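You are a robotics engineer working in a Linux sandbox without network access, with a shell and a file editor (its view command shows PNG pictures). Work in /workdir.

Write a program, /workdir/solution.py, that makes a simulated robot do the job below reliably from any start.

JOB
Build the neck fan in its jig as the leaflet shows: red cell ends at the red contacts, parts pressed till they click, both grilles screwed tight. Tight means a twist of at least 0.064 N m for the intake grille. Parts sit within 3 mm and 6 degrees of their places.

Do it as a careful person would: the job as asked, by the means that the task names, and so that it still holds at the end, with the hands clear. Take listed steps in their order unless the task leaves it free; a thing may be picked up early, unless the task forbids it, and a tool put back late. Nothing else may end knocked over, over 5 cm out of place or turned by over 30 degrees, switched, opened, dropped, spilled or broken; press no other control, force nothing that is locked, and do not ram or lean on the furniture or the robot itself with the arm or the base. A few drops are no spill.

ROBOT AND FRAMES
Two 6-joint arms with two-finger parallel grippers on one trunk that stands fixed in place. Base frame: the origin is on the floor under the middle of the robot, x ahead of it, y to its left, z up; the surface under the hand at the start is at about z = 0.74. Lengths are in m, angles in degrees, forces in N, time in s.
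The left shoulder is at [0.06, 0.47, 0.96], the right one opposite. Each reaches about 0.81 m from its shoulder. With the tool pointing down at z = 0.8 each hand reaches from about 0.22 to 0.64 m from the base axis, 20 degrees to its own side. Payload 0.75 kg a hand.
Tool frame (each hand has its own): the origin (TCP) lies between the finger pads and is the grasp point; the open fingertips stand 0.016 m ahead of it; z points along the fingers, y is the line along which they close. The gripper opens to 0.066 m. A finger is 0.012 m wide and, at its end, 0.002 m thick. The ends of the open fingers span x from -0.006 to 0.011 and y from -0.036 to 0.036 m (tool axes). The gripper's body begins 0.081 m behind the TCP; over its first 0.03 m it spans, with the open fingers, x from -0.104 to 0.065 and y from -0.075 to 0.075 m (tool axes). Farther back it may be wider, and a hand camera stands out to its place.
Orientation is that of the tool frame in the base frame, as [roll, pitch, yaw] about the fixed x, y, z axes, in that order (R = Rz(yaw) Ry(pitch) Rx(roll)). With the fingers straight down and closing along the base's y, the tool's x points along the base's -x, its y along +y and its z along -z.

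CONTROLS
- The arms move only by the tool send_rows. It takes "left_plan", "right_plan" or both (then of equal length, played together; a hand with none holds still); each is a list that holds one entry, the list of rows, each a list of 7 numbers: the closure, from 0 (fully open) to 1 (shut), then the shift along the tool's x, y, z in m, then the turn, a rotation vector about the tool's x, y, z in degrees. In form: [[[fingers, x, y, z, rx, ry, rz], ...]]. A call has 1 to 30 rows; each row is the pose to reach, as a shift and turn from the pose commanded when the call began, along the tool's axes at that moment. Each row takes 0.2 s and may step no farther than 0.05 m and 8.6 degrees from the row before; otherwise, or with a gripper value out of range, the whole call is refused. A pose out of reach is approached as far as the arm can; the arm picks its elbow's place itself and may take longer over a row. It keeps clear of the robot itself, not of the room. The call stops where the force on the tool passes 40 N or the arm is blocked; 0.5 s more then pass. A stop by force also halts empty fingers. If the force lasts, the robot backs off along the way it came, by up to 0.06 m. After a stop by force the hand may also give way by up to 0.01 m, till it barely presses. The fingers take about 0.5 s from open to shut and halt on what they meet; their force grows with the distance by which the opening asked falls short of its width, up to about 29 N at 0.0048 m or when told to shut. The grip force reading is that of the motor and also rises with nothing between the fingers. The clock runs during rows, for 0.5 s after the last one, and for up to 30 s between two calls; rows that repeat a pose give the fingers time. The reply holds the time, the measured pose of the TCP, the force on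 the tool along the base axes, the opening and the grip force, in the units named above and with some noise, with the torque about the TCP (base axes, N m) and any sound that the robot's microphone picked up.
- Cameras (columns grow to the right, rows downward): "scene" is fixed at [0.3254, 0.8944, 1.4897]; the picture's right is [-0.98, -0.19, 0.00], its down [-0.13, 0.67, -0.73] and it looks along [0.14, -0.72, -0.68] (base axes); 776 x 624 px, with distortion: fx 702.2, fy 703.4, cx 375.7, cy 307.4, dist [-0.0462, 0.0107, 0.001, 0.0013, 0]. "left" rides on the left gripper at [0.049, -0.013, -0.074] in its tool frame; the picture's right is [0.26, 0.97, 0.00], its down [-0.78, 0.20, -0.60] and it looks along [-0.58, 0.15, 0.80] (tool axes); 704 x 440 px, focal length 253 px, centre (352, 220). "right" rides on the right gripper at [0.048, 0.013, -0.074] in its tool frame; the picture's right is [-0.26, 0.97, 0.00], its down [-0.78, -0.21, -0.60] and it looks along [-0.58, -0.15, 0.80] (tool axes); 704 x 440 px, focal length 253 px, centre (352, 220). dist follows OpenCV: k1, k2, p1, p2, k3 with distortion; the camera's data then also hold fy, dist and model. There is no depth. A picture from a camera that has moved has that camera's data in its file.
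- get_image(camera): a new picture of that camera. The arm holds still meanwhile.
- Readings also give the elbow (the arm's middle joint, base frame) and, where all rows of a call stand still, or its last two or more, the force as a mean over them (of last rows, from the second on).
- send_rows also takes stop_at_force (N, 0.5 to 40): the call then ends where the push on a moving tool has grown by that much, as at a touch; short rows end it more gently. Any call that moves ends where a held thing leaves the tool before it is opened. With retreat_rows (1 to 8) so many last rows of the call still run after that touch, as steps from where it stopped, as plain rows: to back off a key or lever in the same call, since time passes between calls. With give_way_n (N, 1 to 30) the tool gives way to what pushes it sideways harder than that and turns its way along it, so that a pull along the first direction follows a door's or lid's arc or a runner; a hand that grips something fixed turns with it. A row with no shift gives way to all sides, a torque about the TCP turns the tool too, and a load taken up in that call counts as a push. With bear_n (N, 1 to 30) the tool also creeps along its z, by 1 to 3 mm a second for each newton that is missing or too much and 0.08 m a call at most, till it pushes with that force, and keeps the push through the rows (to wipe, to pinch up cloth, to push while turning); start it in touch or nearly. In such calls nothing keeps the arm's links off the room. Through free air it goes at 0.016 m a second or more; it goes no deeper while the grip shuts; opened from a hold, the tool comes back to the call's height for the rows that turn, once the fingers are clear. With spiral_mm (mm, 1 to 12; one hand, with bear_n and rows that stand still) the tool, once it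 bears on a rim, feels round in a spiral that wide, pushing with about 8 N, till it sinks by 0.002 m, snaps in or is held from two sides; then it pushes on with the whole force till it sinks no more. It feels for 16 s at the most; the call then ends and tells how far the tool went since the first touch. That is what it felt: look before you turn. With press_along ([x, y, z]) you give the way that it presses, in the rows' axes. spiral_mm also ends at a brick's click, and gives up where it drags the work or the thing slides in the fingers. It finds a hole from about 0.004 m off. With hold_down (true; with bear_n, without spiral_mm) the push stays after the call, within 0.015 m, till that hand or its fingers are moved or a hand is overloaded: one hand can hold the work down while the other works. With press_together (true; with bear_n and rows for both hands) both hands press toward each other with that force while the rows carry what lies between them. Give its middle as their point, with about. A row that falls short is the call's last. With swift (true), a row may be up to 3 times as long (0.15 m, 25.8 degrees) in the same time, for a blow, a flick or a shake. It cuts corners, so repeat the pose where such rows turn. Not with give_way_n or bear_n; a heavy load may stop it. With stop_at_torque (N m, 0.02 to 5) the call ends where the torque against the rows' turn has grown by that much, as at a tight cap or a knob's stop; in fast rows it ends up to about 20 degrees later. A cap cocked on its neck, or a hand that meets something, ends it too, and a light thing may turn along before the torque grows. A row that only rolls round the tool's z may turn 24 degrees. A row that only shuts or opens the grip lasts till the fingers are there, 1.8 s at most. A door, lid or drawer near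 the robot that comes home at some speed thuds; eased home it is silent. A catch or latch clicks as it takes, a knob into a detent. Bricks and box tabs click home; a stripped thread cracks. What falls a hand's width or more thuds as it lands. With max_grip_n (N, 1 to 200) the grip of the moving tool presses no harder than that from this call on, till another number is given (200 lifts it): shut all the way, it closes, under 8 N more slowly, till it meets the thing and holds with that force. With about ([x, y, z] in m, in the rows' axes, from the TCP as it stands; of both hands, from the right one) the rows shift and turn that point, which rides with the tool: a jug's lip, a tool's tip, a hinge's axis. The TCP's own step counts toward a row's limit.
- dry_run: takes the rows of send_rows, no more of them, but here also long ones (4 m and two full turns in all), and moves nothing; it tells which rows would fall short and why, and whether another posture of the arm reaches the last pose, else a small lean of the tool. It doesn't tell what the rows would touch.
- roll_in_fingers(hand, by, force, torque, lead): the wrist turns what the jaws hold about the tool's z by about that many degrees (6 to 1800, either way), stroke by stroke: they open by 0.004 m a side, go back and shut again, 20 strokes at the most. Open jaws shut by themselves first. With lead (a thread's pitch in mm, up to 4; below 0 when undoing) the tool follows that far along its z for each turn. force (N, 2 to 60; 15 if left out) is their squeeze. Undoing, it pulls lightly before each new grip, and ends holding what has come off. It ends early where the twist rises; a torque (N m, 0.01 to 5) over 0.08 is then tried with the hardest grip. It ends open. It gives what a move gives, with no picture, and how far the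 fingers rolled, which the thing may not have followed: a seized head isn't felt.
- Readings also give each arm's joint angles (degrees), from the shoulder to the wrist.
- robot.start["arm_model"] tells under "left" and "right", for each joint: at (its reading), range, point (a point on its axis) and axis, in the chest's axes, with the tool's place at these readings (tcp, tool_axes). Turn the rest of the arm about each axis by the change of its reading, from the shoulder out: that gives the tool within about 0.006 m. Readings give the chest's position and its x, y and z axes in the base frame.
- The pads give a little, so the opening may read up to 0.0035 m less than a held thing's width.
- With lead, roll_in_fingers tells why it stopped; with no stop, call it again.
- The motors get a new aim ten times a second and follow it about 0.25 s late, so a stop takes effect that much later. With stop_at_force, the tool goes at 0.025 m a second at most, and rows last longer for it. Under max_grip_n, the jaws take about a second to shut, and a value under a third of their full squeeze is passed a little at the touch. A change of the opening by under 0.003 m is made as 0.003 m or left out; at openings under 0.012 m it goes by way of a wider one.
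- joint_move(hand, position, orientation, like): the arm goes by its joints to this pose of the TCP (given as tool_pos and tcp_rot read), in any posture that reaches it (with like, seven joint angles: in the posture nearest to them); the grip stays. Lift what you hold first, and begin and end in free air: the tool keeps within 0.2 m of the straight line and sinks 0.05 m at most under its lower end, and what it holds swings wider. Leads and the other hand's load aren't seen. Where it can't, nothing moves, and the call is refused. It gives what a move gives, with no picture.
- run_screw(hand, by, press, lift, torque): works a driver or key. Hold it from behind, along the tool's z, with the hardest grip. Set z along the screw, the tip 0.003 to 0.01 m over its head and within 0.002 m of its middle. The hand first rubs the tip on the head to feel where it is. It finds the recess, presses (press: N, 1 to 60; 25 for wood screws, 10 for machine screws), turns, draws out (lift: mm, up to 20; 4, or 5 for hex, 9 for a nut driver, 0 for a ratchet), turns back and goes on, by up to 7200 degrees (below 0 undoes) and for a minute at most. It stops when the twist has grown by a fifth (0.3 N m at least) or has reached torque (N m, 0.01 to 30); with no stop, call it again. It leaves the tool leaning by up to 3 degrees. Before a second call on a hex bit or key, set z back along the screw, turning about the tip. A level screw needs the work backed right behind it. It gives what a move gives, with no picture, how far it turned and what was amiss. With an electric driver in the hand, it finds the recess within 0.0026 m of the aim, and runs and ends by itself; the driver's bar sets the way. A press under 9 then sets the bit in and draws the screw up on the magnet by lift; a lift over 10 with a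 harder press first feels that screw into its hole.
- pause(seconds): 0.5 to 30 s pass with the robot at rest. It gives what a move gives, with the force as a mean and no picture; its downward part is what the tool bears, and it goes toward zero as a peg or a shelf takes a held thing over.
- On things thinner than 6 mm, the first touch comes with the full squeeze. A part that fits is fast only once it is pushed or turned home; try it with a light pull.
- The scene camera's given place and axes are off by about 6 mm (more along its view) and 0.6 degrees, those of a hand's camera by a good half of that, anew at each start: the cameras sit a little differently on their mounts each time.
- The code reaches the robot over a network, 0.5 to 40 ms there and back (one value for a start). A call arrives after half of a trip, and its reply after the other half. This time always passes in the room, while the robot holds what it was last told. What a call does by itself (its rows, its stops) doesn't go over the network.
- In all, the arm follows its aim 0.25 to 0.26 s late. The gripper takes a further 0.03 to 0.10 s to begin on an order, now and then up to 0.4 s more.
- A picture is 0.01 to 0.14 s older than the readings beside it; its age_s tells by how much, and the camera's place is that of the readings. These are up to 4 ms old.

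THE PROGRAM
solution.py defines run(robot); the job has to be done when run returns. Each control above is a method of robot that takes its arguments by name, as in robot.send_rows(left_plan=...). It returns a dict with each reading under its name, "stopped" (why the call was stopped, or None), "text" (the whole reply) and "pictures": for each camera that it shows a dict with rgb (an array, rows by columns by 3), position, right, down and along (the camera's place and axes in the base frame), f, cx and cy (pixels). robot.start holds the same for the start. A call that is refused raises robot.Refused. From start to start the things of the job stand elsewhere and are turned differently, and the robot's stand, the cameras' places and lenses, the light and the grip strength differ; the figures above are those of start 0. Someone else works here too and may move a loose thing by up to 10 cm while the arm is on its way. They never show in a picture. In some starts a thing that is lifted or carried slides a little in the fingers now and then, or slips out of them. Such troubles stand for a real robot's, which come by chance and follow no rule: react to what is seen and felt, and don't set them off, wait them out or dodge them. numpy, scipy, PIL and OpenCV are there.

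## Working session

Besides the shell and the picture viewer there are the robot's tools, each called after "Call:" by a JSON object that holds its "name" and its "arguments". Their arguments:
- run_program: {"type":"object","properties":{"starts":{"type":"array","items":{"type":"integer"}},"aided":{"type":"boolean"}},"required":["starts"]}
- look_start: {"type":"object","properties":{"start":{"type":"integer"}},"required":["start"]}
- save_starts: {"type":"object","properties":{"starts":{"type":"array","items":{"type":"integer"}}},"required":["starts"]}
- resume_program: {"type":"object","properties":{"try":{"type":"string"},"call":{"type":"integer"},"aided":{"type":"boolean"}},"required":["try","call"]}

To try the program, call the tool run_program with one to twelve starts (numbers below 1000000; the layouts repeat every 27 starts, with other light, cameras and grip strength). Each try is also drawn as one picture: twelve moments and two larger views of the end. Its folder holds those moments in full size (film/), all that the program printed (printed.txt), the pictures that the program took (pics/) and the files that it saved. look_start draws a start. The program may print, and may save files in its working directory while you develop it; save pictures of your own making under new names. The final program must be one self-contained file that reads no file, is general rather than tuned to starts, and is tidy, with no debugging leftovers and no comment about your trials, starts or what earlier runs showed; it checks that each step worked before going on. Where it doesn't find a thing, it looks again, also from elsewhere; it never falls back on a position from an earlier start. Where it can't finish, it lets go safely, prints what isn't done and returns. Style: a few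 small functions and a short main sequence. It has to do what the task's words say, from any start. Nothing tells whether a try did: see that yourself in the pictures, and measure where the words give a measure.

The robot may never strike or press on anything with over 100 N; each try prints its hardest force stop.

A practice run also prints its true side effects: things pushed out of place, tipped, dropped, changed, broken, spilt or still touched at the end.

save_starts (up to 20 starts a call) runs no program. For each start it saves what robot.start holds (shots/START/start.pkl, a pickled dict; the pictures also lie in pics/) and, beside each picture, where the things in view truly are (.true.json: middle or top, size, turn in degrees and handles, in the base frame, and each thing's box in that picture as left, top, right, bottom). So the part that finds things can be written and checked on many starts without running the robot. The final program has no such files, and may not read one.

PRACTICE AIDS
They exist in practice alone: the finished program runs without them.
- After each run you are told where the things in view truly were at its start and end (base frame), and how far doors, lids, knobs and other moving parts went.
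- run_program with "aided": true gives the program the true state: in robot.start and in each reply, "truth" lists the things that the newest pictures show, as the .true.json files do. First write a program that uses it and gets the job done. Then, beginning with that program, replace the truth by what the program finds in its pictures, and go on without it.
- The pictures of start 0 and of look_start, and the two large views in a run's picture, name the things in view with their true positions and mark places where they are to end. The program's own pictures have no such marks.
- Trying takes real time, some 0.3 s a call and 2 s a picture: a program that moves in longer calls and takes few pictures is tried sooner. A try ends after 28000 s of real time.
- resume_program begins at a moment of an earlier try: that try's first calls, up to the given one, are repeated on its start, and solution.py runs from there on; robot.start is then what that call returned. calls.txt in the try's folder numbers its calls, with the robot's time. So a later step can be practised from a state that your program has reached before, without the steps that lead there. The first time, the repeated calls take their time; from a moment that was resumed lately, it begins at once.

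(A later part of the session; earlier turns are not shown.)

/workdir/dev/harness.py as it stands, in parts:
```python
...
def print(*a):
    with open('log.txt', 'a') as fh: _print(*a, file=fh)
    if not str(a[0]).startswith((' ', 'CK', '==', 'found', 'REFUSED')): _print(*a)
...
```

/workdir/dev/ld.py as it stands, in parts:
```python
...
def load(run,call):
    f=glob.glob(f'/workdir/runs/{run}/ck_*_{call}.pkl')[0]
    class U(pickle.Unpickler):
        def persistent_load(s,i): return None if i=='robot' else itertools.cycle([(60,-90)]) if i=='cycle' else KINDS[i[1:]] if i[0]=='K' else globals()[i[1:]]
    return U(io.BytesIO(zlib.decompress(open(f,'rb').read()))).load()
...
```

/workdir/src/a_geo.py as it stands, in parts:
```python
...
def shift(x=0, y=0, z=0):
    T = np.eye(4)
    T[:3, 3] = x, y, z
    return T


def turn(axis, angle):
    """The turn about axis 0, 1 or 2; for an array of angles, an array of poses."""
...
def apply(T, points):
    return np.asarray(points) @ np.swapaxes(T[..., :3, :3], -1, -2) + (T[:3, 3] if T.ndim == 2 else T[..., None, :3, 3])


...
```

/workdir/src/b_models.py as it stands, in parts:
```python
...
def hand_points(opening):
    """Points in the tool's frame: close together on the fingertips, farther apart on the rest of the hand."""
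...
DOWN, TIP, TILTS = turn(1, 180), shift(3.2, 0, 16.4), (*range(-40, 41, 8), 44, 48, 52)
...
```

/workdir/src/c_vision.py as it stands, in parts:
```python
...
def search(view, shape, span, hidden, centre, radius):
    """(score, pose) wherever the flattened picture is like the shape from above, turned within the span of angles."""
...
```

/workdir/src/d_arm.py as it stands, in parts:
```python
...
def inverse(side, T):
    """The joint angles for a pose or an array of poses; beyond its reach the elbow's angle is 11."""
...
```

```bash
cd /workdir; cat dev/harness.py dev/empty.py dev/ed.py dev/sm.py dev/ld.py dev/t6.py dev/lib.py dev/tr.py dev/rp.py dev/snaps.py; ls runs | tail -20; ls runs/040_start35 | head -40
```

```text
# ================= development harness
import pickle as _pk, base64 as _b64, zlib as _zl, time as _tm, io as _io
np.set_printoptions(precision=2, suppress=True, linewidth=170)
class Proxy:
    def __init__(s, r, n=0): s.r, s.n, s.start, s.Refused = r, n, r.start, r.Refused
    def __getattr__(s, k):
        f = getattr(s.r, k)
        def g(**kw):
            out = f(**kw); s.n += 1; s.last = out
            for l in out.get('text', '').split('\n'):
                if 'heard' in l and k != 'get_image': print('    [', s.n, l, ']')
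            if out.get('stopped') and 'stop_at_torque' not in kw and 'spiral_mm' not in kw: print('    [', s.n, 'STOPPED', str(out['stopped'])[:200], ']')
            with open('replies.txt', 'a') as fh:
                fh.write(f"#{s.n} {k} {[(a, b) for a, b in kw.items() if 'plan' not in a and a != 'like']} " + out.get('text', '').replace('\n', ' | ') + '\n')
            if k == 'get_image':
                with open('truth.txt', 'a') as fh: fh.write(repr((s.n, kw['camera'], out.get('truth'))) + '\n')
            return out
        return g
class _P(_pk.Pickler):
    def persistent_id(s, o):
        if isinstance(o, Proxy): return 'robot'
        if isinstance(o, Kind): return 'K' + [n for n in KINDS if KINDS[n] is o][0]
        if isinstance(o, itertools.cycle): return 'cycle'
        if isinstance(o, type) and o.__name__ in ('Bench', 'Arm', 'Part', 'Shape', 'View'): return 'C' + o.__name__
def checkpoint(bench, tag):
    r = bench.arms[0].robot
    for a in bench.arms: a.reply = {k: v for k, v in a.reply.items() if k not in ('pictures', 'arm_model')}
    f = _io.BytesIO(); _P(f).dump(bench)
    open(f'ck_{tag}_{r.n}.pkl', 'wb').write(_zl.compress(f.getvalue())); print('CK', tag, r.n)
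def restore(robot, blob):
    class U(_pk.Unpickler):
        def persistent_load(s, i): return robot if i == 'robot' else itertools.cycle([(60, -90), (-50, 80), (70, 70), (-40, -80)]) if i == 'cycle' else KINDS[i[1:]] if i[0] == 'K' else globals()[i[1:]]
    b = U(_io.BytesIO(_zl.decompress(_b64.b64decode(blob)))).load()
    for a in b.arms: a.read(robot.start)
    for p, st in zip(b.parts, STEPS):
        if not p.fitted: p.goal = shift(*st[1:])
    return b
_shots = []
def snap(view, shapes, at, r=70, z=3, text=''):
    c = view.project(apply(inv(view.pose), np.array(at, float)))
    M = np.float32([[z, 0, z * (r - c[0])], [0, z, z * (r - c[1])]])
    img = cv2.warpAffine(np.clip(view.rgb, 0, 255).astype(np.uint8), M, (2 * r * z, 2 * r * z), flags=cv2.INTER_CUBIC)
    for k, S in enumerate(shapes):
        oth = sum([view.hand] + [O.at(inv(view.pose)) for O in shapes if O is not S])
        for p in visible_edges(view, S, inv(view.pose), oth, 1200)[1]: cv2.circle(img, tuple(np.int32(np.round(M @ [*p, 1]))), 0, [(255, 0, 255), (255, 255, 0), (0, 255, 255)][k], -1)
    cv2.putText(img, f'{len(_shots)} {text}', (3, 14), 0, .5, (255, 255, 255)); print('    snap', len(_shots)); _shots.append(1)
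    cv2.imwrite(f'snap_{len(_shots) - 1:03d}.png', img[:, :, ::-1])
_print = print
def print(*a):
    with open('log.txt', 'a') as fh: _print(*a, file=fh)
    if not str(a[0]).startswith((' ', 'CK', '==', 'found', 'REFUSED')): _print(*a)
def log(*a): print(*[round(float(x), 2) if isinstance(x, (float, np.floating)) else x for x in a])
def begin(robot):
    robot = Proxy(robot, CALL)
    if BLOB: return restore(robot, BLOB)
    bench = Bench(robot); get_bearings(bench); checkpoint(bench, 'survey'); return bench
def said(arm):
    return ' | '.join(l for l in arm.reply['text'].split('\n') if not l.startswith(('left_', 'right_', 'chest', 'left joints', 'right joints')))
_run=run
def run(robot):
    robot = Proxy(robot, CALL); t0 = _tm.time(); c0 = _tm.process_time()
    if not BLOB: _run(robot)
    else:
        bench = restore(robot, BLOB)
        try:
            for part in bench.parts[:STOP]:
                if not part.fitted: install(bench, part)
        except Trouble as trouble: print('Stopped', trouble)
        withdraw(bench); print('undone', [p.name for p in bench.parts if not p.fitted])
    print('wall %.0f cpu %.0f' % (_tm.time() - t0, _tm.process_time() - c0))
STOP = 14

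def sub(f,a,b):
    f='/workdir/'+f; s=open(f).read(); assert s.count(a)==1,(f,s.count(a),a); open(f,'w').write(s.replace(a,b))
import sys,re,glob
for d in sys.argv[1:]:
  for f in sorted(glob.glob(f'/workdir/runs/{d}')):
    import os
    p=f+'/log.txt' if os.path.exists(f+'/log.txt') else f+'/printed.txt'
    print('#####',f.split('/')[-1]); cur=''; ck=''; last=None
    for l in open(p):
        l=l.rstrip(); s=l.strip()
        if s.startswith('CK'): ck=s.split()[2]; continue
        if s.startswith('=='):
            if cur: print(cur)
            m=re.match(r'== (.*) (left|right) (FINAL|to) (\[.*?\]) from (\[.*?\]) lean (\S+) (\S+) width (\S+)',s)
            r=lambda t:','.join(str(round(float(x))) for x in t.strip('[]').split())
            cur=f'{ck} {m[1][:6]} {m[2][0].upper()} {r(m[5])}>{"F" if m[3]=="FINAL" else r(m[4])} {float(m[6]):.0f}/{float(m[7]):.0f} w{m[8]}'
        elif s.startswith('closed'): cur+=' c'+s.split()[1]
        elif s.startswith(('touch','spiral')): v=s.split('[')[1].split(']')[0].split(); cur+=f' {s[0]}({float(v[0]):.1f},{float(v[1]):.1f},{float(v[2]):.1f})'
        elif s.startswith('press'): t=s.split(); cur+=' P'+(t[-2].split('/')[-1] if len(t)>2 else '')+('!' if t[-1]=='True' else 'x')
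        elif s.startswith('stroke'): cur+=' ~'+str(-round(float(s.split()[3])))
        elif s.startswith('twist'): cur+='.'
        elif s.startswith('lies'): cur+=' '+s
        elif 'STOPPED' in s or 'REFUSED' in s: cur+=' {'+s[:110]+'}'
        elif 'heard' in s:
            if 'snap' not in s: cur+=' {'+s+'}'
        elif re.match(r'^[A-Za-z ]+: ',l) or l.startswith(('The neck','wall')):
            if s!=last: cur+=' **'+s
            last=s; continue
        else: continue
        last=None
    print(cur)
from lib import *
import zlib,io,itertools
def load(run,call):
    f=glob.glob(f'/workdir/runs/{run}/ck_*_{call}.pkl')[0]
    class U(pickle.Unpickler):
        def persistent_load(s,i): return None if i=='robot' else itertools.cycle([(60,-90)]) if i=='cycle' else KINDS[i[1:]] if i[0]=='K' else globals()[i[1:]]
    return U(io.BytesIO(zlib.decompress(open(f,'rb').read()))).load()
def table(b,p,pose,open_):
    R=b.relief(without=p)
    for a in b.arms:
        c=np.array([strain(a,pose@p.kind.spins@g,w+open_,R).min() for g,w in p.kind.holds]).reshape(-1,len(TILTS))
        print(a.side); print(np.where(c>99,99,c).round(1))
from lib import *
def bench_of(s):
    T=truth(s); sh=[t for t in T if 'shell' in t['name']][0]; o=np.array(sh['centre'])*1000-[83.5,0,0]
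    b=Bench(Fake); stand=shift(-o[0],-o[1])
    for a in b.arms: a.stand=stand
    b.furniture=JIG+LEAFLET.at(pickle.load(open('/workdir/dev/leaflets.pkl','rb'))[s])+prism(oblong(300,1300,15),0,95,DARK).at(stand)
    b.top=View({'rgb': np.zeros((350, 275, 3)), 'f': 2500, 'cx': 125, 'cy': 175}, shift(z=1e4) @ turn(0, 180), None); b.top.rgb[:,125-45:]=TABLE
    tp=true_parts(s)
    for n in KINDS:
        L=sorted([F for m,F in tp if m==n],key=lambda F:-F[1,3]); P=[p for p in b.parts if p.name==n]
        if len(L)<len(P): print(s,'missing',n); 
        for p,F in zip(P,L): p.pose=F@KINDS[n].rests[0]
    return b,o
if __name__=='__main__':
  for s in map(int,sys.argv[1:]):
    b,o=bench_of(s); t=time.time(); out=[]
    for p in b.parts:
        if p.pose is None: continue
        txt=p.name[:4]+':'
        for _ in range(5):
            p.lost=False
            try: arm,T,grip,w,target,final=b.route(p); sk=round(to_twist(inv(p.pose)@T)[5]) if p.name=='pad' else 0; T=T@grip; txt+=f'k{sk}' if sk else ''
            except Trouble as e:
                R=b.relief(without=p); k=LYING if lean(p.pose)>45 else p.kind
                pk=min(strain(a,p.pose@k.spins@g,w+PLAY,R).min() for a in b.arms for g,w in k.holds); pl=min(strain(a,p.goal@p.kind.spins@g,w+PLAY,R).min() for a in b.arms for g,w in p.kind.holds)
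                txt+=f'FAIL[pick {pk:.1f} place {pl:.1f} at {to_twist(p.pose)[[0,1,5]].round()}]'; break
            txt+=("s" if w<6 else "")+f'{arm.side[0].upper()}{lean(T):.0f}/{lean(target@grip):.0f}'+(f'({b.cost:.1f})' if final else '>')
            p.pose=target if final or lean(target)>45 else level(target)@p.kind.rests[-1]
            if final: break
        p.pose=p.goal; p.fitted=True; out.append(txt)
    print(s,o[:2],f'{time.time()-t:.0f}s',' '.join(out),flush=True)
import sys,pickle,json,glob,time
def log(*a): print(*a)
def snap(*a,**k): pass
for _f in sorted(glob.glob('/workdir/src/[a-y]_*.py')): exec(compile(open(_f).read(),_f,'exec'))
np.set_printoptions(precision=2, suppress=True, linewidth=170)
def sheet(ims,cols,path='/workdir/v/a.png'):
    h=max(i.shape[0] for i in ims); w=max(i.shape[1] for i in ims)
    M=np.zeros((h*-(-len(ims)//cols),w*cols,3),np.uint8)
    for k,i in enumerate(ims): M[(k//cols)*h:(k//cols)*h+i.shape[0],(k%cols)*w:(k%cols)*w+i.shape[1]]=i
    cv2.imwrite(path,M[:,:,::-1])
def truth(s):
    things={}
    for f in glob.glob(f'/workdir/shots/{s%27}/pics/*.true.json'):
        for t in json.load(open(f))['things']: things[t['name'],tuple(t['centre'])]=t
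    return list(things.values())
def campose(p):
    T=shift(*(np.array(p['position'])*1000-[0,0,740])); T[:3,:3]=Rotation.from_matrix(np.c_[p['right'],p['down'],p['along']]).as_matrix(); return T
def overlay(img,view,shape,frame,col=(255,0,255),others=None,z=1):
    T=inv(view.pose)@frame
    oth=sum(S for S in (view.hand, others and others.at(inv(view.pose))) if S)
    own,uv,n,c=visible_edges(view,shape,T,oth,1500)
    for p in uv: cv2.circle(img,tuple(np.int32((p+0.5)*z-0.5+0.5)),0,col,-1)
    return img
def mount_of(side,p,o):
    v=View(p,turn(0,180)@MOUNT[side],None)
    X,q,c=fit(v,finger_shape(o),turn(0,180),[3,3,3,.2,.2,.2],reaches=(30,10,4,3))
    return inv(X)@v.pose,q
class Fake:
    start={s+k:v for s in SIGN for k,v in {'_tool_pos':[.3,0,1],'_tcp_rot':[180,0,180],'_gripper_width':.066,'_force':[0,0,0],'_moment':[0,0,0]}.items()}; start['text']=''
NAMES={'blower motor':'motor','white impeller':'impeller','purple cell':'cell','intake grille':'grille','orange button':'button','neck pad':'pad'}
SHAPES={n:k.shape for n,k in KINDS.items()}
def true_parts(s):
    """name, frame on the table in the jig's frame"""
    T=truth(s); sh=[t for t in T if 'shell' in t['name']][0]; o=np.array(sh['centre'])*1000-[83.5,0,0]; out=[]
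    for t in T:
        n=NAMES.get(t['name'],t['name']); c=np.array(t['centre'])*1000-o
        if n not in SHAPES: continue
        yaw=t.get('yaw_deg',t.get('yaw',t.get('turn',0)))
        F=shift(c[0],c[1])@turn(2,yaw+90)
        if 'cover' in n: F=F@shift(-55)
        if n=='pad': F=F@shift(17.5)
        out.append((n,F))
    return out
def calibrated(s,log,verbose=False):
    sh=[t for t in truth(s) if 'shell' in t['name']][0]; o=np.array(sh['centre'])*1000-[83.5,0,0]; arms={}
    for side in SIGN:
        arm=Arm(Fake,side); L=[l[1:] for l in log if l[0]==side]; arm.stand=shift(-o[0],-o[1])
        arm.mount,q=mount_of(side,L[0][0],L[0][2])
        for k in (5,6,4,0,2):
            v=arm.view(*L[k])
            G=[np.eye(4)]+[P for sc,P in search(v,JIG+SHELL,360,covered(v,None),(0,0),60)][:1]
            X,q,c=max((fit(v,JIG+SHELL,P,[20,20,10,4,4,4],reaches=(20,10,4,3),count=800) for P in G),key=lambda r:r[1])
            if verbose: print(side,k,round(q,2),to_twist(X))
            if q>0.7: arm.learn(L[k][1],inv(X)@v.pose,c)
        arms[side]=arm
    return arms
def load_views(s):
    out=[]
    for d in pickle.load(open(f'/tmp/views{s}.pkl','rb')):
        v=View.__new__(View); v.__dict__=dict(d); v.hand=Shape(**d['hand']); out.append(v)
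    return out
def zoom(view,shape,frame,r=40,z=4,others=None,draw=True,at=None):
    c=view.project(apply(inv(view.pose)@frame,shape.faces.reshape(-1,3).mean(0) if at is None else np.array(at,float)))
    M=np.float32([[z,0,z*(r-c[0])],[0,z,z*(r-c[1])]]); img=cv2.warpAffine(np.clip(view.rgb,0,255).astype(np.uint8),M,(2*r*z,2*r*z),flags=cv2.INTER_CUBIC)
    if draw:
        oth=sum(S for S in (view.hand, others and others.at(inv(view.pose))) if S)
        own,uv,n,cc=visible_edges(view,shape,inv(view.pose)@frame,oth,1500)
        for p in uv: cv2.circle(img,tuple(np.int32(np.round(M@[*p,1]))),1,(255,0,255),-1)
    return img
import sys
d,name=sys.argv[1],sys.argv[2]; a,b=(int(sys.argv[3]),int(sys.argv[4])) if len(sys.argv)>3 else (0,9999); last=None
for l in open(f'/workdir/runs/{d}/truth.txt'):
    n,cam,T=eval(l)
    if isinstance(T,dict): T=T.get('things',T)
    v=[(t['centre'],t['yaw'],t['tilt']) for t in T or [] if name in t['name']]
    if a<=n<=b and v and v!=last: print(n,cam,v); last=v
import sys,re
d,a,b=sys.argv[1],int(sys.argv[2]),int(sys.argv[3]); side=sys.argv[4] if len(sys.argv)>4 else 'left'
for l in open(f'/workdir/runs/{d}/replies.txt'):
    n=int(l.split()[0][1:])
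    if a<=n<=b:
        P=[p.strip() for p in l.split('|')]
        keep=[P[0][:90]]+[p.replace(side+'_','').replace('tool_pos: ','').replace('tcp_rot: ','').replace('gripper_width','w').replace('finger_force','g').replace('joint angles','q').replace('force','f').replace('moment','m') for p in P[1:] if p and not p.startswith(('chest','left joints','right joints','stops so','pictures',{'left':'right_','right':'left_'}[side],side+'_elbow',side+'_mean'))]
        print(' '.join(keep)[:330])
import sys,glob,cv2,numpy as np
d=sorted(glob.glob('/workdir/runs/*'+(sys.argv[1] if len(sys.argv)>1 and sys.argv[1]!='-' else '')+'*'))[-1]
F=sorted(glob.glob(d+'/snap_*.png')); print(d,len(F))
if len(sys.argv)>2: F=[F[i] for i in eval('np.r_['+sys.argv[2]+']') if -len(F)<=i<len(F)]
F=F[-12:]
ims=[cv2.imread(f) for f in F]; cols=min(4 if len(ims)!=6 else 3,len(ims)); h=max(i.shape[0] for i in ims); w=max(i.shape[1] for i in ims)
M=np.zeros((h*-(-len(ims)//cols),w*cols,3),np.uint8)
for k,i in enumerate(ims): M[(k//cols)*h:(k//cols)*h+i.shape[0],(k%cols)*w:(k%cols)*w+i.shape[1]]=i
if len(ims)>8: M=cv2.resize(M,None,fx=.75,fy=.75,interpolation=cv2.INTER_AREA)
cv2.imwrite('/workdir/v/a.png',M)
029_start2
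030_start2
031_start2
032_start2
033_start2
034_start2
035_start2
036_start2
037_start2
038_start29
039_start1
040_start30
040_start31
040_start32
040_start33
040_start34
040_start35
040_start36
040_start38
041_start36
calls.txt
ck_00_56.pkl
ck_01_112.pkl
ck_02_179.pkl
ck_02_185.pkl
ck_03_235.pkl
ck_04_289.pkl
ck_05_333.pkl
ck_06_376.pkl
ck_06_412.pkl
ck_06_451.pkl
ck_07_503.pkl
ck_08_555.pkl
ck_09_608.pkl
ck_10_654.pkl
ck_11_812.pkl
ck_12_1013.pkl
ck_12_972.pkl
ck_13_1077.pkl
ck_13_1097.pkl
ck_13_1146.pkl
ck_13_1154.pkl
ck_13_1174.pkl
ck_13_1196.pkl
ck_13_1217.pkl
ck_13_1239.pkl
ck_13_1261.pkl
ck_13_1282.pkl
film
film.png
pics
printed.txt
replies.txt
snap_000.png
snap_001.png
snap_002.png
snap_003.png
snap_004.png
snap_005.png
snap_006.png
```

View /workdir/start0/pics/000_scene.png

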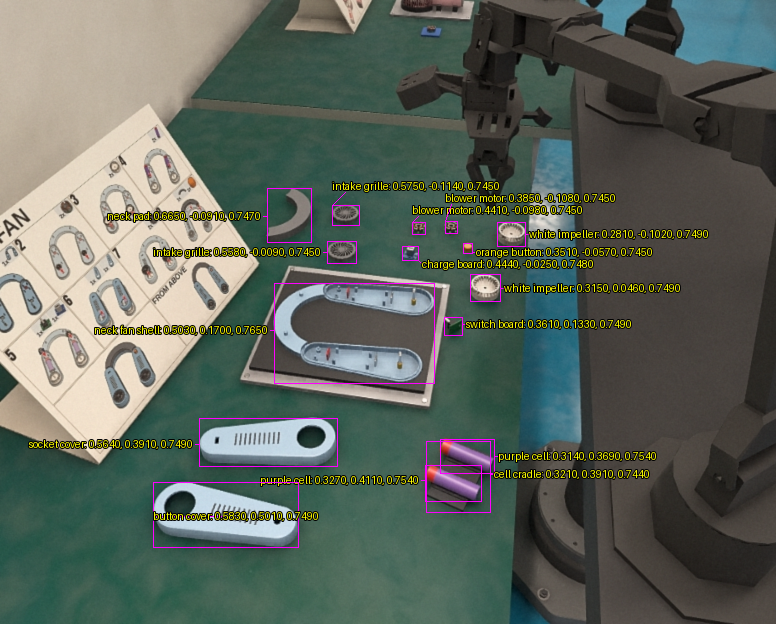

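```bash
cd /workdir/dev; python sm.py '040_start3[0-4]' | cut -c1-260
```

```text
##### 040_start30
53 motor R -122,-251,-1>-125,-50 0/0 w22.3 c20.8
87 motor L -124,-49,0>F 8/8 w22.3 c20.5 t(0.8,-0.7,0.2) P16!
150 motor R -33,-283,-1>F 8/8 w22.3 c20.5 t(0.9,0.7,-0.0) P13!
213 impell R -77,-195,1>-125,-50 0/0 w44.2 c42.9
248 impell L -124,-49,0>F 0/0 w44.2 c42.9 t(0.7,-1.0,1.0) P15!
305 impell R -10,-345,0>F 8/8 w44.2 c42.6 t(2.0,2.5,18.3) s(2.5,1.2,-0.1) P18!
359 cell L -96,220,15>F 8/14 w18.2 c17.0 t(-0.7,-1.2,6.6) s(-0.3,-0.3,2.1) P! **cell: no hand can take it to its place **Stopped: the cell could not be fitted. **Not done: cell, switch board, charge board, socket cover, button cover, grille, grille, pad, butto
##### 040_start31
56 motor L -95,-37,-1>F 8/8 w22.3 c20.3 t(0.5,-0.1,0.6) P16!
128 motor R -121,-381,0>F 8/8 w22.3 c20.8 t(0.5,1.6,7.6) s(0.6,1.1,0.3) P14!
189 impell R 35,-229,0>-125,-50 0/0 w44.2 c42.7
224 impell L -125,-51,0>F 0/0 w44.2 c41.1 t(-0.2,-0.4,12.2) s(0.9,-0.7,-0.2) P17!
306 impell R -64,-233,0>F 0/0 w44.2 c41.3 t(3.1,2.4,19.0) s(0.6,0.7,-0.5) P18!
355 cell L -103,201,10>F 0/0 w18.2 c17.0 t(0.7,-0.7,6.6) s(0.4,0.2,1.4) P!
400 cell L -86,159,14>-125,0 0/0 w18.2 c17.0
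435 cell R -124,-1,9>F 8/8 w18.2 c17.0 t(-0.2,-0.1,5.1) s(0.1,-0.6,0.3) P!
481 switch R -144,-132,10>175,-388 0/0 w23 c21.8
520 switch R 175,-387,6>125,-400 44/34 w23 c21.8
560 switch R 126,-400,0>F 16/16 w4.1 c10.9 **switch board: the fingers did not get it
583 switch R 128,-394,-2>F 16/16 w4.1 **switch board: it is not where it was **switch board: it was not found **switch board: no hand can take it to its place **Stopped: the switch board could not be fitted. **Not done: switch board, charge board, socket cover
##### 040_start32
50 motor L -77,-93,-1>F 8/8 w22.3 c20.5 t(1.6,-1.0,7.1) s(1.0,-0.2,1.3) P12!
113 motor R 122,-324,-1>-125,-100 8/8 w22.3 **motor: it is not where it was
118 motor R 34,-298,-1>-125,-100 8/8 w22.3 c20.5
160 motor L -124,-98,0>F 8/8 w22.3 c20.5 t(0.5,-0.1,-0.1) P16!
216 impell L -105,-37,0>F 0/0 w44.2 c41.8 t(3.1,-2.1,17.6) s(3.1,-0.7,-1.9) P!
255 impell L -93,-193,0>F 0/0 w44.2 c41.0 t(2.1,-3.1,18.6) s(0.2,-1.7,-1.3) P!
311 cell L -37,280,15>F 0/0 w18.2 c16.7 t(0.0,-0.7,5.8) s(-0.1,-0.8,1.2) P!
351 cell L -46,237,14>F 0/0 w18.2 c16.7 t(-0.3,-1.2,7.2) s(0.9,-0.4,4.8) {[ 404 STOPPED stopped in row 2 (left hand): the force on the tool passed its limit at 40 N (the readings are f} P1x s(1.8,0.1,-6.9) P27x {[ 447 STOPPED stopped in row 2 (left hand): the 
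450 switch L -75,359,10>-125,350 44/34 w23 c21.7
486 switch L -123,350,0>F 16/16 w12 c10.6 t(1.9,-1.0,3.2) s(0.9,-0.4,-0.9) P12!
536 charge L -46,175,0>F 0/0 w9.2 c8.7 t(1.3,-0.9,-0.2) P15!
594 socket L 62,181,0>F 0/0 w48.87 c48.3 t(0.2,0.8,1.2) P19!
648 button L 132,358,-1>F 0/0 w53.03 c52.4 t(0.4,-0.1,1.6) s(1.0,-0.6,0.9) P!
692 grille R 153,-175,0>-125,-300 40/40 w47.2 c46.7
732 grille L -125,-300,0>F 24/24 w47.2 **grille: the fingers met something on the way down
778 grille L -124,-300,-1>F 24/24 w47.2 **grille: the fingers met something on the way down
851 grille L -124,-300,0>F 24/24 w47.2 **grille: the fingers met something on the way down
897 grille L -124,-300,-1>F 24/24 w47.2 **grille: the fingers met something on the way down
970 grille L -124,-300,0>F 24/24 w47.2 **grille: the fingers met something on the way down
1018 grille L -124,-300,0>F 24/24 w47.2 **grille: the fingers met something on the way down
1091 grille L -124,-300,-1>F 24/24 w47.2 **grille: the fingers met something on the way down
1163 grille L -125,-300,-1>F 24/24 w47.2 **grille: the fingers met something on the way down
1236 grille L -124,-300,0>F 24/24 w47.2 **grille: the fingers met something on the way down **Stopped: the grille could not be fitted. **Not done: grille, grille, pad, button **wall 1783 cpu 147
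##### 040_start33
55 motor L -135,-60,0>F 8/8 w22.3 c20.5 t(1.1,-1.5,8.8) s(0.5,-0.1,-1.3) P!
105 motor R 232,-233,-1>F 32/32 w22.3 c20.5 t(1.3,1.5,-0.1) P15!
173 impell L -102,6,-1>F 0/0 w44.2 c42.8 t(2.8,-0.8,18.1) s(1.7,-0.2,-0.3) P18!
230 impell R -34,-358,-1>F 16/16 w44.2 c42.5 t(0.9,0.3,11.9) s(-0.3,0.6,-0.4) P21!
294 cell L -112,222,15>F 8/8 w18.2 c16.9 t(0.7,-0.5,4.5) s(0.8,-0.8,0.7) P!
344 cell L -96,182,15>F 14/8 w18.2 c16.9 t(0.2,-1.2,5.1) s(0.1,-0.8,-0.2) P!
393 switch R -70,-140,10>-16,-209 0/0 w23 c22.0
432 switch R -17,-209,6>-125,-150 44/34 w23 c22.0
477 switch L -123,-148,0>F 16/16 w4.1 c0.0 **switch board: the fingers did not get it
498 switch L -127,-143,-2>F 17/16 w4.1 **switch board: it is not where it was **switch board: no hand can take it to its place **Stopped: the switch board could not be fitted. **Not done: switch board, charge board, socket cover, button cover, grille, grille, 
##### 040_start34
56 motor L -107,-111,0>F 8/8 w22.3 c20.4 t(1.5,-0.7,8.4) s(1.6,-1.0,-0.5) P12!
118 motor R -15,-292,-1>-125,-150 8/8 w22.3 c20.4
162 motor L -125,-150,0>F 8/8 w22.3 c20.7 **motor: it slipped out of the fingers **motor: it was not found **Stopped: the motor could not be fitted. **Not done: motor, impeller, impeller, cell, cell, switch board, charge board, socket cover, button cover, gril
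```

```bash
cd /workdir/dev; python sm.py '040_start3[5-8]' | cut -c1-260; tail -30 ../runs/040_start35/printed.txt | cut -c1-400
```

```text
##### 040_start35
56 motor L -93,-260,-1>F 32/32 w22.3 c20.6 t(0.2,0.4,0.2) P17!
112 motor R 255,-267,0>F 8/8 w22.3 c20.4 t(1.0,3.2,8.6) s(1.5,1.4,0.2) P12!
179 impell L -103,-2,0>F 0/0 w44.2 **impeller: it is not where it was
185 impell L -94,-77,-1>F 0/0 w44.2 c42.4 t(0.8,-0.4,-0.2) P17!
235 impell R 10,-255,-1>F 8/8 w44.2 c42.0 t(1.3,3.1,17.0) s(0.7,1.7,-0.8) P20!
289 cell L -101,235,10>F 15/8 w18.2 c16.8 t(1.5,-0.1,5.4) s(1.6,0.2,0.2) P!
333 cell L -97,185,15>F 8/8 w18.2 c16.8 t(0.7,-1.2,5.9) s(0.6,-0.9,-0.8) P!
376 switch L -70,325,10>175,388 8/8 w23 c21.8
412 switch L 176,388,10>75,400 44/34 w23 c21.8
451 switch L 74,401,0>F 0/0 w12 c10.7 t(1.2,-1.0,-0.2) P15!
503 charge L -92,-154,0>F 8/8 w9.2 c8.8 t(0.9,-0.7,0.5) P15!
555 socket L 104,183,0>F 0/0 w48.87 c48.3 t(-0.3,1.4,0.8) P19!
608 button L 120,265,0>F 0/0 w48.87 c48.3 t(0.9,-0.4,3.0) s(1.1,-0.6,-0.8) P!
654 grille L 65,-181,-1>F 16/16 w47.2 c46.0 t(0.6,0.3,1.2) ~170 ~170 ~170 ~170 ~170 ~170 ~60..
812 grille R 126,-362,0>F 8/8 w47.2 c46.2 t(-0.1,-0.1,2.2) s(-0.7,-0.4,0.1) ~69 ~170 ~170 ~169 ~170 ~170 ~153..
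972 pad R 181,-234,0>75,-400 0/0 w24.2 c23.5
1013 pad R 76,-401,0>F 32/32 w24.2 c23.7 t(1.1,1.7,1.7) s(-0.3,0.3,1.2) P15x lies 0.88 [ 0.43 -0.34  2.4  -0.15 -0.5   0.41]
1077 button R -91,-326,0>F 24/24 w14.2 c0.0 **button: the fingers did not get it
1097 button R -92,-326,3>F 24/24 w14.2 c0.0 **button: the fingers did not get it
1146 button R -97,-334,4>F 24/24 w14.2 **button: it is not where it was
1154 button R -100,-344,0>F 24/24 w14.2 c9.0 **button: the fingers did not get it
1174 button R -102,-345,1>F 24/24 w14.2 c9.0 **button: the fingers did not get it
1196 button R -101,-346,0>F 24/24 w14.2 c9.0 **button: the fingers did not get it
1217 button R -100,-347,0>F 24/24 w14.2 c8.8 **button: the fingers did not get it
1239 button R -100,-346,1>F 24/24 w14.2 c8.8 **button: the fingers did not get it
1261 button R -102,-348,-2>F 24/24 w14.2 c9.0 **button: the fingers did not get it
1282 button R -103,-346,-1>F 24/24 w14.2 c8.8 **button: the fingers did not get it **Stopped: the button could not be fitted. **Not done: button **wall 2008 cpu 176
##### 040_start36
52 motor L -100,-59,-1>F 8/8 w22.3 c20.5 t(-0.1,-0.3,-0.1) P16!
117 motor R -116,-271,-1>F 16/16 w22.3 c20.7 t(0.9,1.3,0.3) P16!
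180 impell R -19,-198,0>-125,-50 0/0 w44.2 c41.2
213 impell L -124,-49,0>F 0/0 w44.2 c40.9 t(0.9,-1.2,12.2) s(0.5,-0.4,-0.1) P16!
266 impell R 12,-392,0>F 16/16 w44.2 c42.3 t(1.2,1.0,-0.0) P20!
322 cell L -34,294,14>F 8/8 w18.2 c16.8 t(-0.3,-1.3,6.0) s(-0.6,0.1,0.9) P!
366 cell L -56,255,14>F 33/27 w18.2 c16.8 t(0.0,-0.4,5.1) s(0.3,-0.3,0.0) P!
417 switch R -90,-174,10>-125,-150 44/34 w23 c21.9 **switch board: the spot for it is taken {[ 489 STOPPED stopped in row 18 (right hand): the force on the tool passed its limit at 40 N (the readings are} {[ 490 STOPPED stopped in row 12 (right hand): the forc
##### 040_start38
50 motor R -47,-359,-1>-125,-50 8/8 w22.3 c20.4
83 motor L -125,-51,0>F 8/8 w22.3 c20.8 t(1.4,-1.6,7.7) s(0.5,-1.6,0.2) P13!
149 motor R -68,-419,0>F 24/24 w22.3 c20.6 t(1.1,0.8,-0.5) P16!
220 impell R -84,-161,0>-125,-50 8/8 w44.2 c42.8
257 impell L -124,-48,0>F 0/0 w44.2 c42.4 t(1.8,-0.3,-0.4) P17!
314 impell R 9,-192,0>F 24/24 w44.2 c41.8 t(2.8,2.9,19.0) s(1.6,1.2,0.8) P13!
375 cell L -100,166,14>F 8/14 w18.2 c16.8 t(0.9,-0.7,5.3) s(1.4,-0.6,-0.6) P!
425 cell L -113,124,14>F 41/41 w18.2 c16.8 t(1.1,-0.0,5.9) s(-0.6,0.8,-1.1) P!
471 switch R 51,-260,10>-125,-100 44/34 w23 c21.8
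512 switch L -124,-98,0>F 52/52 w4.1 c2.4 t(1.7,-0.7,1.7) s(0.4,0.0,1.5) P8!
576 charge R -108,-217,1>-125,-100 0/0 w9.2 c8.8
616 charge L -125,-99,0>F 32/32 w11.3 c11.0 t(2.0,-1.1,-0.8) P17!
672 socket L 61,194,0>F 8/8 w56.37 c56.0 t(0.8,-0.0,4.3) s(1.4,-0.8,1.1) P22!
727 button L 2,315,0>F 40/40 w56.37 c56.2 t(0.7,-0.6,0.4) P11!
779 grille R 110,-201,0>-125,-50 24/24 w47.2 c45.6
816 grille L -124,-49,0>F 0/0 w47.2 **grille: it is not where it was
829 grille L -106,-103,-1>F 16/16 w47.2 c46.4 t(0.5,-0.7,1.4) ~69 ~170 ~170 ~170 ~169 ~169 ~160...
999 grille R 127,-313,0>F 24/24 w47.2 c46.8 t(0.6,0.4,2.0) s(1.1,0.7,0.9) ~21 ~90 ~89 ~89 ~90 ~90 ~90 ~90 ~89 ~90 ~90 ~90 ~60.... **pad: no hand can take it to its place **Stopped: the pad could not be fitted. **Not done: pad, button **wall 2032 cpu 187
    snap 74
   lower 12.05 0.3/10.6/-1 0.8/7.1/-0 1.6/3.8/0 1.3/1.2/0 0.3/0.0/-0 drag 1.7
  sight 0.38 0.77 [ 0.82  0.07 -2.33 -0.21  0.15  0.  ]
    snap 75
   lower 0.5 1.2/13.8/-0 1.0/11.0/0 1.0/8.8/0 0.8/5.2/-1 1.4/2.3/-1 0.4/0.6/-1 drag 1.5
  closed 8.8 14.2 32.7
button: the fingers did not get it
CK 13 1261
== button right FINAL [118.8 -66. ] from [-101.79 -347.61   -1.61] lean 23.74 24.0 width 14.2 t 1837.0
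  sight 0.5 0.84 [-0.78  1.76  0.    0.09 -0.08 -0.  ]
    snap 76
   lower 12.03 3.9/8.9/0 1.0/6.4/0 1.4/2.4/0 2.1/0.6/-0 drag 2.0
  sight 0.49 0.81 [-0.23 -0.16  0.66  0.02 -0.05  0.  ]
    snap 77
   lower 0.5 2.3/11.3/-0 2.7/9.9/0 0.7/6.0/0 1.8/2.5/0 1.3/1.1/-0 0.8/0.3/0 drag 2.3
  closed 9.0 14.2 33.0
button: the fingers did not get it
CK 13 1282
== button right FINAL [118.8 -66. ] from [-102.8  -346.01   -0.95] lean 23.61 24.0 width 14.2 t 1868.2
  sight 0.5 0.78 [-2.39 -1.21 -0.03 -0.11 -0.04 -0.  ]
    snap 78
   lower 12.04 1.1/9.1/0 1.2/6.2/-0 1.1/3.6/0 1.6/0.1/-1 drag 2.0
  sight 0.47 0.8 [ 0.5  -0.27 -1.84 -0.16  0.09 -0.  ]
    snap 79
   lower 0.5 0.6/13.2/0 0.9/10.9/0 1.4/8.2/0 0.3/5.3/0 1.4/1.8/-1 0.4/0.7/0 drag 1.8
  closed 8.8 14.2 33.2
button: the fingers did not get it
Stopped: the button could not be fitted.
Not done: button
wall 2008 cpu 176
```

```bash
cd /workdir; cat dev/x8.py | head -40; head -60 runs/041_start36/log.txt | cut -c1-220; grep -m3 "robot's body" runs/040_start32/replies.txt | cut -c1-900
```

```text
def run(robot):
    import re
    out=[]
    arm=Arm(robot,'right'); arm.stand=np.eye(4); Arm(robot,'left').swing(PARKED)
    rng=np.random.default_rng(0)
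    for opening in (66,20):
        arm.open_to(opening)
        for k in range(110):
            yaw,tilt,z,y=rng.uniform(-150,150),rng.choice([0,0,rng.uniform(-40,50),rng.uniform(-40,50)]),rng.choice([20,20,45,85,120]),rng.uniform(-300,-50)
            T=shift(400,y,z)@turn(2,yaw)@turn(1,-tilt)@DOWN
            if not arm.reaches(T): continue
            if k%1==0:
                try: arm.swing(arm.joints(shift(z=130-z)@T))
                except Exception as e: continue
            xs=np.linspace(0,-280,29); P=np.array([shift(x)@T for x in xs])
            moves=to_twist(inv(arm.tool)@P)
            try: r=robot.dry_run(right_plan=[[[arm.closure,*(m/[1000,1000,1000,1,1,1]).tolist()] for m in moves]])
            except robot.Refused as e: print(' refused',e); continue
            out.append((opening,yaw,tilt,z,y,r['text']))
            if len(out)<3: print(r['text'][:600])
    _pk.dump(out,open('probe.pkl','wb')); print(len(out))
right hand would fall short: row 19, 20, 21, 22, 23, 24, 25, 26, 27, 28, 29 (row 19: the arm would meet the robot's body; short by 0.012 m and 0.0 degrees; no clear posture reaches the last pose from here)
right hand would fall short: row 19, 20, 21, 22, 23, 24, 25, 26, 27, 28, 29 (row 19: the arm would meet the robot's body; short by 0.007 m and 0.0 degrees; no clear posture reaches the last pose from here)
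203
#752 send_rows [] t: 1090.9 | left_tool_pos: [0.2949, -0.1241, 0.7675] | left_tcp_rot: [178.9, -23.0, -42.8] | left_force: [0.8, 1.8, 1.4] | left_moment: [0.04, 0.04, -0.02] | left_gripper_width: 0.0661 | left_finger_force: 0.1 | left_joint angles: [71.5, 59.4, 0.0, 52.1, -13.2, 48.3, -144.6] | left_elbow: [0.1521, 0.196, 1.0609] | left hand out of reach, approached as far as the arm can: row 2 (row 2: the arm would meet the robot's body; short by 0.003 m and 0.0 degrees) | right_tool_pos: [0.3447, -0.3932, 0.9823] | right_tcp_rot: [-179.4, -1.4, -179.5] | right_force: [2.0, 0.4, 0.0] | right_moment: [0.01, -0.01, 0.04] | right_gripper_width: 0.0547 | right_finger_force: 0.0 | right_joint angles: [15.2, -9.0, 0.0, 115.2, -0.2, 75.3, 14.7] | right_elbow: [0.072, -0.4669, 1.2659] | left joints allow a turn about the tool's z of: [30.0, 0.0] | chest position: [0.0, -0.0001, 0.9599] | chest 
#753 send_rows [] t: 1091.8 | left_tool_pos: [0.2949, -0.124, 0.7674] | left_tcp_rot: [178.9, -23.0, -42.8] | left_force: [-0.1, 1.2, 1.6] | left_moment: [0.02, 0.04, 0.0] | left_gripper_width: 0.0661 | left_finger_force: 0.1 | left_joint angles: [71.5, 59.4, 0.0, 52.1, -13.2, 48.3, -144.6] | left_elbow: [0.1521, 0.196, 1.0609] | left hand out of reach, approached as far as the arm can: row 2 (row 2: the arm would meet the robot's body; short by 0.003 m and 0.0 degrees) | right_tool_pos: [0.3447, -0.3932, 0.9823] | right_tcp_rot: [-179.4, -1.4, -179.5] | right_force: [2.0, 0.1, -0.6] | right_moment: [-0.04, 0.02, 0.07] | right_gripper_width: 0.0547 | right_finger_force: 0.1 | right_joint angles: [15.2, -9.0, 0.0, 115.2, -0.2, 75.3, 14.7] | right_elbow: [0.072, -0.4669, 1.2659] | left joints allow a turn about the tool's z of: [30.0, 0.0] | chest position: [0.0, -0.0001, 0.9599] | chest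 a
#755 send_rows [] t: 1093.7 | left_tool_pos: [0.2952, -0.124, 0.7671] | left_tcp_rot: [178.9, -22.9, -42.8] | left_force: [-0.7, 2.6, 1.3] | left_moment: [0.02, 0.06, -0.01] | left_gripper_width: 0.0661 | left_finger_force: 0.2 | left_joint angles: [71.5, 59.4, 0.0, 52.1, -13.1, 48.3, -144.6] | left_elbow: [0.1521, 0.196, 1.0609] | left hand out of reach, approached as far as the arm can: row 2 (row 2: the arm would meet the robot's body; short by 0.004 m and 0.0 degrees) | right_tool_pos: [0.3446, -0.3932, 0.9824] | right_tcp_rot: [-179.4, -1.4, -179.5] | right_force: [1.6, 1.4, 0.1] | right_moment: [-0.01, -0.01, 0.04] | right_gripper_width: 0.0547 | right_finger_force: 0.0 | right_joint angles: [15.2, -9.0, 0.0, 115.2, -0.2, 75.3, 14.7] | right_elbow: [0.0711, -0.467, 1.2661] | left joints allow a turn about the tool's z of: [30.0, 0.0] | chest position: [0.0, -0.0001, 0.9599] | chest
```

```bash
cd /workdir/dev; cat > /tmp/pf.py <<'E'
import sys; sys.path.insert(0,'/workdir/dev')
from lib import *
import re
D=pickle.load(open('/workdir/runs/041_start36/probe.pkl','rb'))
rows=[]
for o,yaw,tilt,z,y,t in D:
    m=re.search(r"\(row (\d+): the arm would meet the robot's body; short by ([\d.]+) m",t)
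    T=shift(400,y,z)@turn(2,yaw)@turn(1,-tilt)@DOWN
    if m: rows.append((o,T,400-10*(int(m[1])-1)+1000*float(m[2]),yaw,tilt,z,y))
print(len(rows))
for X in (175,180,185,190,195,200,205):
  for Z in (85,90,95,100,110):
    e=[]
    for o,T,x,*_ in rows:
        P=apply(T,hand_points(o)[1]); P=P[P[:,2]<Z]
        pred=400-(P[:,0].min()-X) if len(P) else 120
        e.append(pred-x)
    e=np.array(e); print(X,Z,'under(<0):',(e<0).sum(),np.percentile(e,[0,5,25,50,75,95]).round())
T=shift(294.9,-124.1,27.5); T[:3,:3]=Rotation.from_euler('xyz',[178.9,-23,-42.8],degrees=True).as_matrix()
P=apply(T,hand_points(66)[1]); print(P[np.argsort(P[:,0])[:8]])
E
python /tmp/pf.py
```

```text
163
175 85 under(<0): 77 [-101.  -95.  -16.    1.   15.   20.]
175 90 under(<0): 67 [-101.  -95.   -9.    3.   16.   25.]
175 95 under(<0): 63 [-101.  -95.   -7.    4.   17.   25.]
175 100 under(<0): 59 [-101.  -95.   -5.    7.   17.   31.]
175 110 under(<0): 37 [-100.  -95.    4.   18.   24.   43.]
180 85 under(<0): 51 [-101.  -95.  -11.    6.   20.   25.]
180 90 under(<0): 46 [-101.  -95.   -4.    8.   21.   30.]
180 95 under(<0): 43 [-101.  -95.   -2.    9.   22.   30.]
180 100 under(<0): 40 [-101.  -95.    0.   12.   22.   36.]
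180 110 under(<0): 37 [-100.  -95.    9.   23.   29.   48.]
185 85 under(<0): 42 [-101.  -95.   -6.   11.   25.   30.]
185 90 under(<0): 39 [-101.  -95.    1.   13.   26.   35.]
185 95 under(<0): 38 [-101.  -95.    3.   14.   27.   35.]
185 100 under(<0): 37 [-101.  -95.    5.   17.   27.   41.]
185 110 under(<0): 35 [-100.  -95.   14.   28.   34.   53.]
190 85 under(<0): 41 [-101.  -95.   -1.   16.   30.   35.]
190 90 under(<0): 39 [-101.  -95.    6.   18.   31.   40.]
190 95 under(<0): 38 [-101.  -95.    8.   19.   32.   40.]
190 100 under(<0): 37 [-101.  -95.   10.   22.   32.   46.]
190 110 under(<0): 35 [-100.  -95.   19.   33.   39.   58.]
195 85 under(<0): 39 [-101.  -95.    4.   21.   35.   40.]
195 90 under(<0): 39 [-101.  -95.   11.   23.   36.   45.]
195 95 under(<0): 38 [-101.  -95.   13.   24.   37.   45.]
195 100 under(<0): 37 [-101.  -95.   15.   27.   37.   51.]
195 110 under(<0): 35 [-100.  -95.   24.   38.   44.   63.]
200 85 under(<0): 38 [-101.  -95.    9.   26.   40.   45.]
200 90 under(<0): 38 [-101.  -95.   16.   28.   41.   50.]
200 95 under(<0): 38 [-101.  -95.   18.   29.   42.   50.]
200 100 under(<0): 37 [-101.  -95.   20.   32.   42.   56.]
200 110 under(<0): 35 [-100.  -95.   29.   43.   49.   68.]
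205 85 under(<0): 38 [-101.  -95.   14.   31.   45.   50.]
205 90 under(<0): 38 [-101.  -95.   21.   33.   46.   55.]
205 95 under(<0): 38 [-101.  -95.   23.   34.   47.   55.]
205 100 under(<0): 37 [-101.  -95.   25.   37.   47.   61.]
205 110 under(<0): 35 [-100.  -95.   34.   48.   54.   73.]
[[ 173.62  -75.48  161.4 ]
 [ 180.74  -52.88   67.55]
 [ 189.99  -43.04   67.31]
 [ 190.74  -57.27  160.95]
 [ 199.23  -33.21   67.07]
 [ 200.64 -100.5   177.03]
 [ 202.44 -142.65   93.66]
 [ 206.99 -143.27   74.55]]
```

```bash
cd /workdir/dev; cat >> /tmp/pf.py <<'E'
print()
for o,T,x,yaw,tilt,z,y in rows:
    P=apply(T,hand_points(o)[1]); Q=P[P[:,2]<95]
    pred=400-(Q[:,0].min()-193) if len(Q) else 120
    if pred<x: print(o,round(yaw),round(tilt),z,round(y),'blocked at',round(x),'pred',round(pred), 'q',inverse('right',shift(x-400)@T).round())
E
python /tmp/pf.py | tail -42
```

```text
 [ 200.64 -100.5   177.03]
 [ 202.44 -142.65   93.66]
 [ 206.99 -143.27   74.55]]

66 -142 -29 85 -146 blocked at 214 pred 120 q [ 73.   9. 137. -58.  19. -92.]
66 -35 0 85 -137 blocked at 208 pred 120 q [ 66.  17. 116.  -0.  47. 101.]
66 57 -5 85 -169 blocked at 215 pred 120 q [ 62.  16. 118.   1.  51.   6.]
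66 77 0 85 -196 blocked at 218 pred 120 q [ 60.  10. 127.   0.  43. -17.]
66 108 0 85 -121 blocked at 220 pred 120 q [ 65.  20. 111.   0.  49. -43.]
66 -97 -5 85 -278 blocked at 213 pred 120 q [ 49.  -2. 145.   5.  33. 142.]
66 40 0 85 -220 blocked at 211 pred 120 q [ 59.   7. 132.  -0.  41.  19.]
66 63 1 85 -277 blocked at 218 pred 120 q [ 50.  -0. 142.   1.  37. -13.]
66 -35 0 85 -179 blocked at 209 pred 120 q [ 63.  12. 125.  -0.  44.  98.]
66 -23 -32 85 -103 blocked at 202 pred 120 q [ 54.  27. 107.  37.  60.  54.]
66 73 0 85 -95 blocked at 218 pred 120 q [ 67.  23. 106.   0.  51.  -6.]
66 26 0 85 -94 blocked at 205 pred 120 q [ 69.  23. 107.  -0.  51.  43.]
66 119 0 85 -158 blocked at 213 pred 120 q [ 64.  15. 120.   0.  45. -55.]
66 127 -26 85 -266 blocked at 221 pred 120 q [ 69.  11. 132. -28.  55. -39.]
66 -14 -4 85 -139 blocked at 198 pred 120 q [ 65.  17. 117.   6.  48.  75.]
66 101 0 85 -211 blocked at 217 pred 120 q [ 59.   8. 130.   0.  42. -42.]
66 59 0 85 -167 blocked at 215 pred 120 q [ 63.  14. 122.  -0.  45.   4.]
66 118 0 85 -103 blocked at 215 pred 120 q [ 67.  22. 108.   0.  50. -51.]
66 53 0 85 -152 blocked at 213 pred 120 q [ 64.  15. 119.  -0.  46.  12.]
66 -48 9 85 -147 blocked at 217 pred 120 q [ 69.  18. 114. -10.  52. 123.]
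66 31 0 85 -238 blocked at 207 pred 120 q [ 58.   4. 136.  -0.  40.  26.]
66 79 15 85 -179 blocked at 218 pred 120 q [ 58.   6. 135.  13.  25. -31.]
20 -71 38 85 -158 blocked at 211 pred 120 q [ 75.  33.  98. -20.  82. 155.]
20 -148 0 85 -128 blocked at 195 pred 120 q [  68.   17.  115.    0.   47. -143.]
20 51 0 85 -113 blocked at 194 pred 120 q [ 69.  19. 112.  -0.  49.  19.]
20 74 0 85 -89 blocked at 198 pred 120 q [ 70.  23. 106.   0.  51.  -4.]
20 94 0 85 -251 blocked at 196 pred 120 q [ 58.   2. 139.   0.  39. -36.]
20 -61 14 85 -152 blocked at 202 pred 120 q [ 72.  20. 113. -12.  57. 140.]
20 143 -7 85 -121 blocked at 194 pred 120 q [ 73.  20. 112.  -9.  51. -65.]
20 108 -23 85 -110 blocked at 202 pred 120 q [ 75.  31.  95. -13.  74. -27.]
20 -48 0 85 -277 blocked at 200 pred 120 q [ 54.  -1. 143.  -0.  38. 102.]
20 -146 -14 85 -123 blocked at 188 pred 120 q [  74.   13.  124.  -16.   34. -127.]
20 -43 11 85 -281 blocked at 200 pred 120 q [ 63.   0. 143. -16.  41. 118.]
20 39 -20 85 -122 blocked at 196 pred 120 q [64. 28. 99.  9. 71. 21.]
20 -47 0 85 -208 blocked at 196 pred 120 q [ 63.   7. 132.  -0.  41. 110.]
20 87 0 85 -100 blocked at 196 pred 120 q [ 70.  21. 109.   0.  50. -17.]
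20 -73 0 85 -190 blocked at 196 pred 120 q [ 64.  10. 128.  -0.  42. 137.]
20 -56 0 85 -296 blocked at 198 pred 120 q [ 52.  -4. 146.  -0.  37. 108.]
```

```bash
cd /workdir/runs; grep -h REFUSED 0[34]*/printed.txt 0[34]*/log.txt 2>/dev/null | cut -c1-300 | head; for d in 040_* 038_*; do echo $d $(grep -c "out of reach" $d/replies.txt) $(grep -o "(row [0-9]*: [a-z' A-Z0-9]*" $d/replies.txt | sed 's/(row [0-9]*: //' | sort | uniq -c | tr '\n' ';'); done; grep -n "out of reach" 040_start3[1358]/replies.txt | grep -o "^[^|]*\|[a-z]* hand out of reach[^|]*" | paste - - | cut -c1-250 | head -40
```

```text
REFUSED [46.4  38.03 63.92 48.07 99.64 63.36] [ 46.67  83.85  11.3   48.86 124.42  63.27] it found no way there; nothing moved
040_start30 0
040_start31 0
040_start32 275 275 the arm would meet the robot's body;
040_start33 0
040_start34 0
040_start35 16 16 the arm would meet the robot's body;
040_start36 33 4 joint 2 at its end ; 29 the arm would meet the robot's body;
040_start38 0
038_start29
040_start35/replies.txt:1107:#1107 send_rows [] t: 1625.6 	right hand out of reach, approached as far as the arm can: row 3 (row 3: the arm would meet the robot's body; short by 0.003 m and 0.0 degrees) 
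040_start35/replies.txt:1109:#1109 send_rows [] t: 1627.4 	right hand out of reach, approached as far as the arm can: row 2 (row 2: the arm would meet the robot's body; short by 0.003 m and 0.0 degrees) 
040_start35/replies.txt:1111:#1111 send_rows [] t: 1629.3 	right hand out of reach, approached as far as the arm can: row 2 (row 2: the arm would meet the robot's body; short by 0.003 m and 0.0 degrees) 
040_start35/replies.txt:1114:#1114 send_rows [] t: 1632.0 	right hand out of reach, approached as far as the arm can: row 2 (row 2: the arm would meet the robot's body; short by 0.003 m and 0.0 degrees) 
040_start35/replies.txt:1115:#1115 send_rows [] t: 1633.0 	right hand out of reach, approached as far as the arm can: row 2 (row 2: the arm would meet the robot's body; short by 0.003 m and 0.0 degrees) 
040_start35/replies.txt:1116:#1116 send_rows [] t: 1633.9 	right hand out of reach, approached as far as the arm can: row 2 (row 2: the arm would meet the robot's body; short by 0.003 m and 0.0 degrees) 
040_start35/replies.txt:1120:#1120 send_rows [] t: 1637.6 	right hand out of reach, approached as far as the arm can: row 2 (row 2: the arm would meet the robot's body; short by 0.003 m and 0.0 degrees) 
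040_start35/replies.txt:1121:#1121 send_rows [] t: 1638.5 	right hand out of reach, approached as far as the arm can: row 2 (row 2: the arm would meet the robot's body; short by 0.003 m and 0.0 degrees) 
040_start35/replies.txt:1124:#1124 send_rows [] t: 1641.2 	right hand out of reach, approached as far as the arm can: row 2 (row 2: the arm would meet the robot's body; short by 0.003 m and 0.0 degrees) 
040_start35/replies.txt:1125:#1125 send_rows [] t: 1642.2 	right hand out of reach, approached as far as the arm can: row 2 (row 2: the arm would meet the robot's body; short by 0.003 m and 0.0 degrees) 
040_start35/replies.txt:1126:#1126 send_rows [] t: 1643.1 	right hand out of reach, approached as far as the arm can: row 2 (row 2: the arm would meet the robot's body; short by 0.003 m and 0.0 degrees) 
040_start35/replies.txt:1128:#1128 send_rows [] t: 1644.9 	right hand out of reach, approached as far as the arm can: row 2 (row 2: the arm would meet the robot's body; short by 0.003 m and 0.0 degrees) 
040_start35/replies.txt:1130:#1130 send_rows [] t: 1646.8 	right hand out of reach, approached as far as the arm can: row 2 (row 2: the arm would meet the robot's body; short by 0.003 m and 0.0 degrees) 
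040_start35/replies.txt:1131:#1131 send_rows [] t: 1647.7 	right hand out of reach, approached as far as the arm can: row 2 (row 2: the arm would meet the robot's body; short by 0.003 m and 0.0 degrees) 
040_start35/replies.txt:1134:#1134 send_rows [] t: 1650.5 	right hand out of reach, approached as far as the arm can: row 2 (row 2: the arm would meet the robot's body; short by 0.003 m and 0.0 degrees) 
040_start35/replies.txt:1137:#1137 send_rows [] t: 1653.2 	right hand out of reach, approached as far as the arm can: row 2 (row 2: the arm would meet the robot's body; short by 0.003 m and 0.0 degrees) grep: 038_start29/replies.txt: No such file or directory
grep: 038_start29/replies.txt: No such file or directory
```

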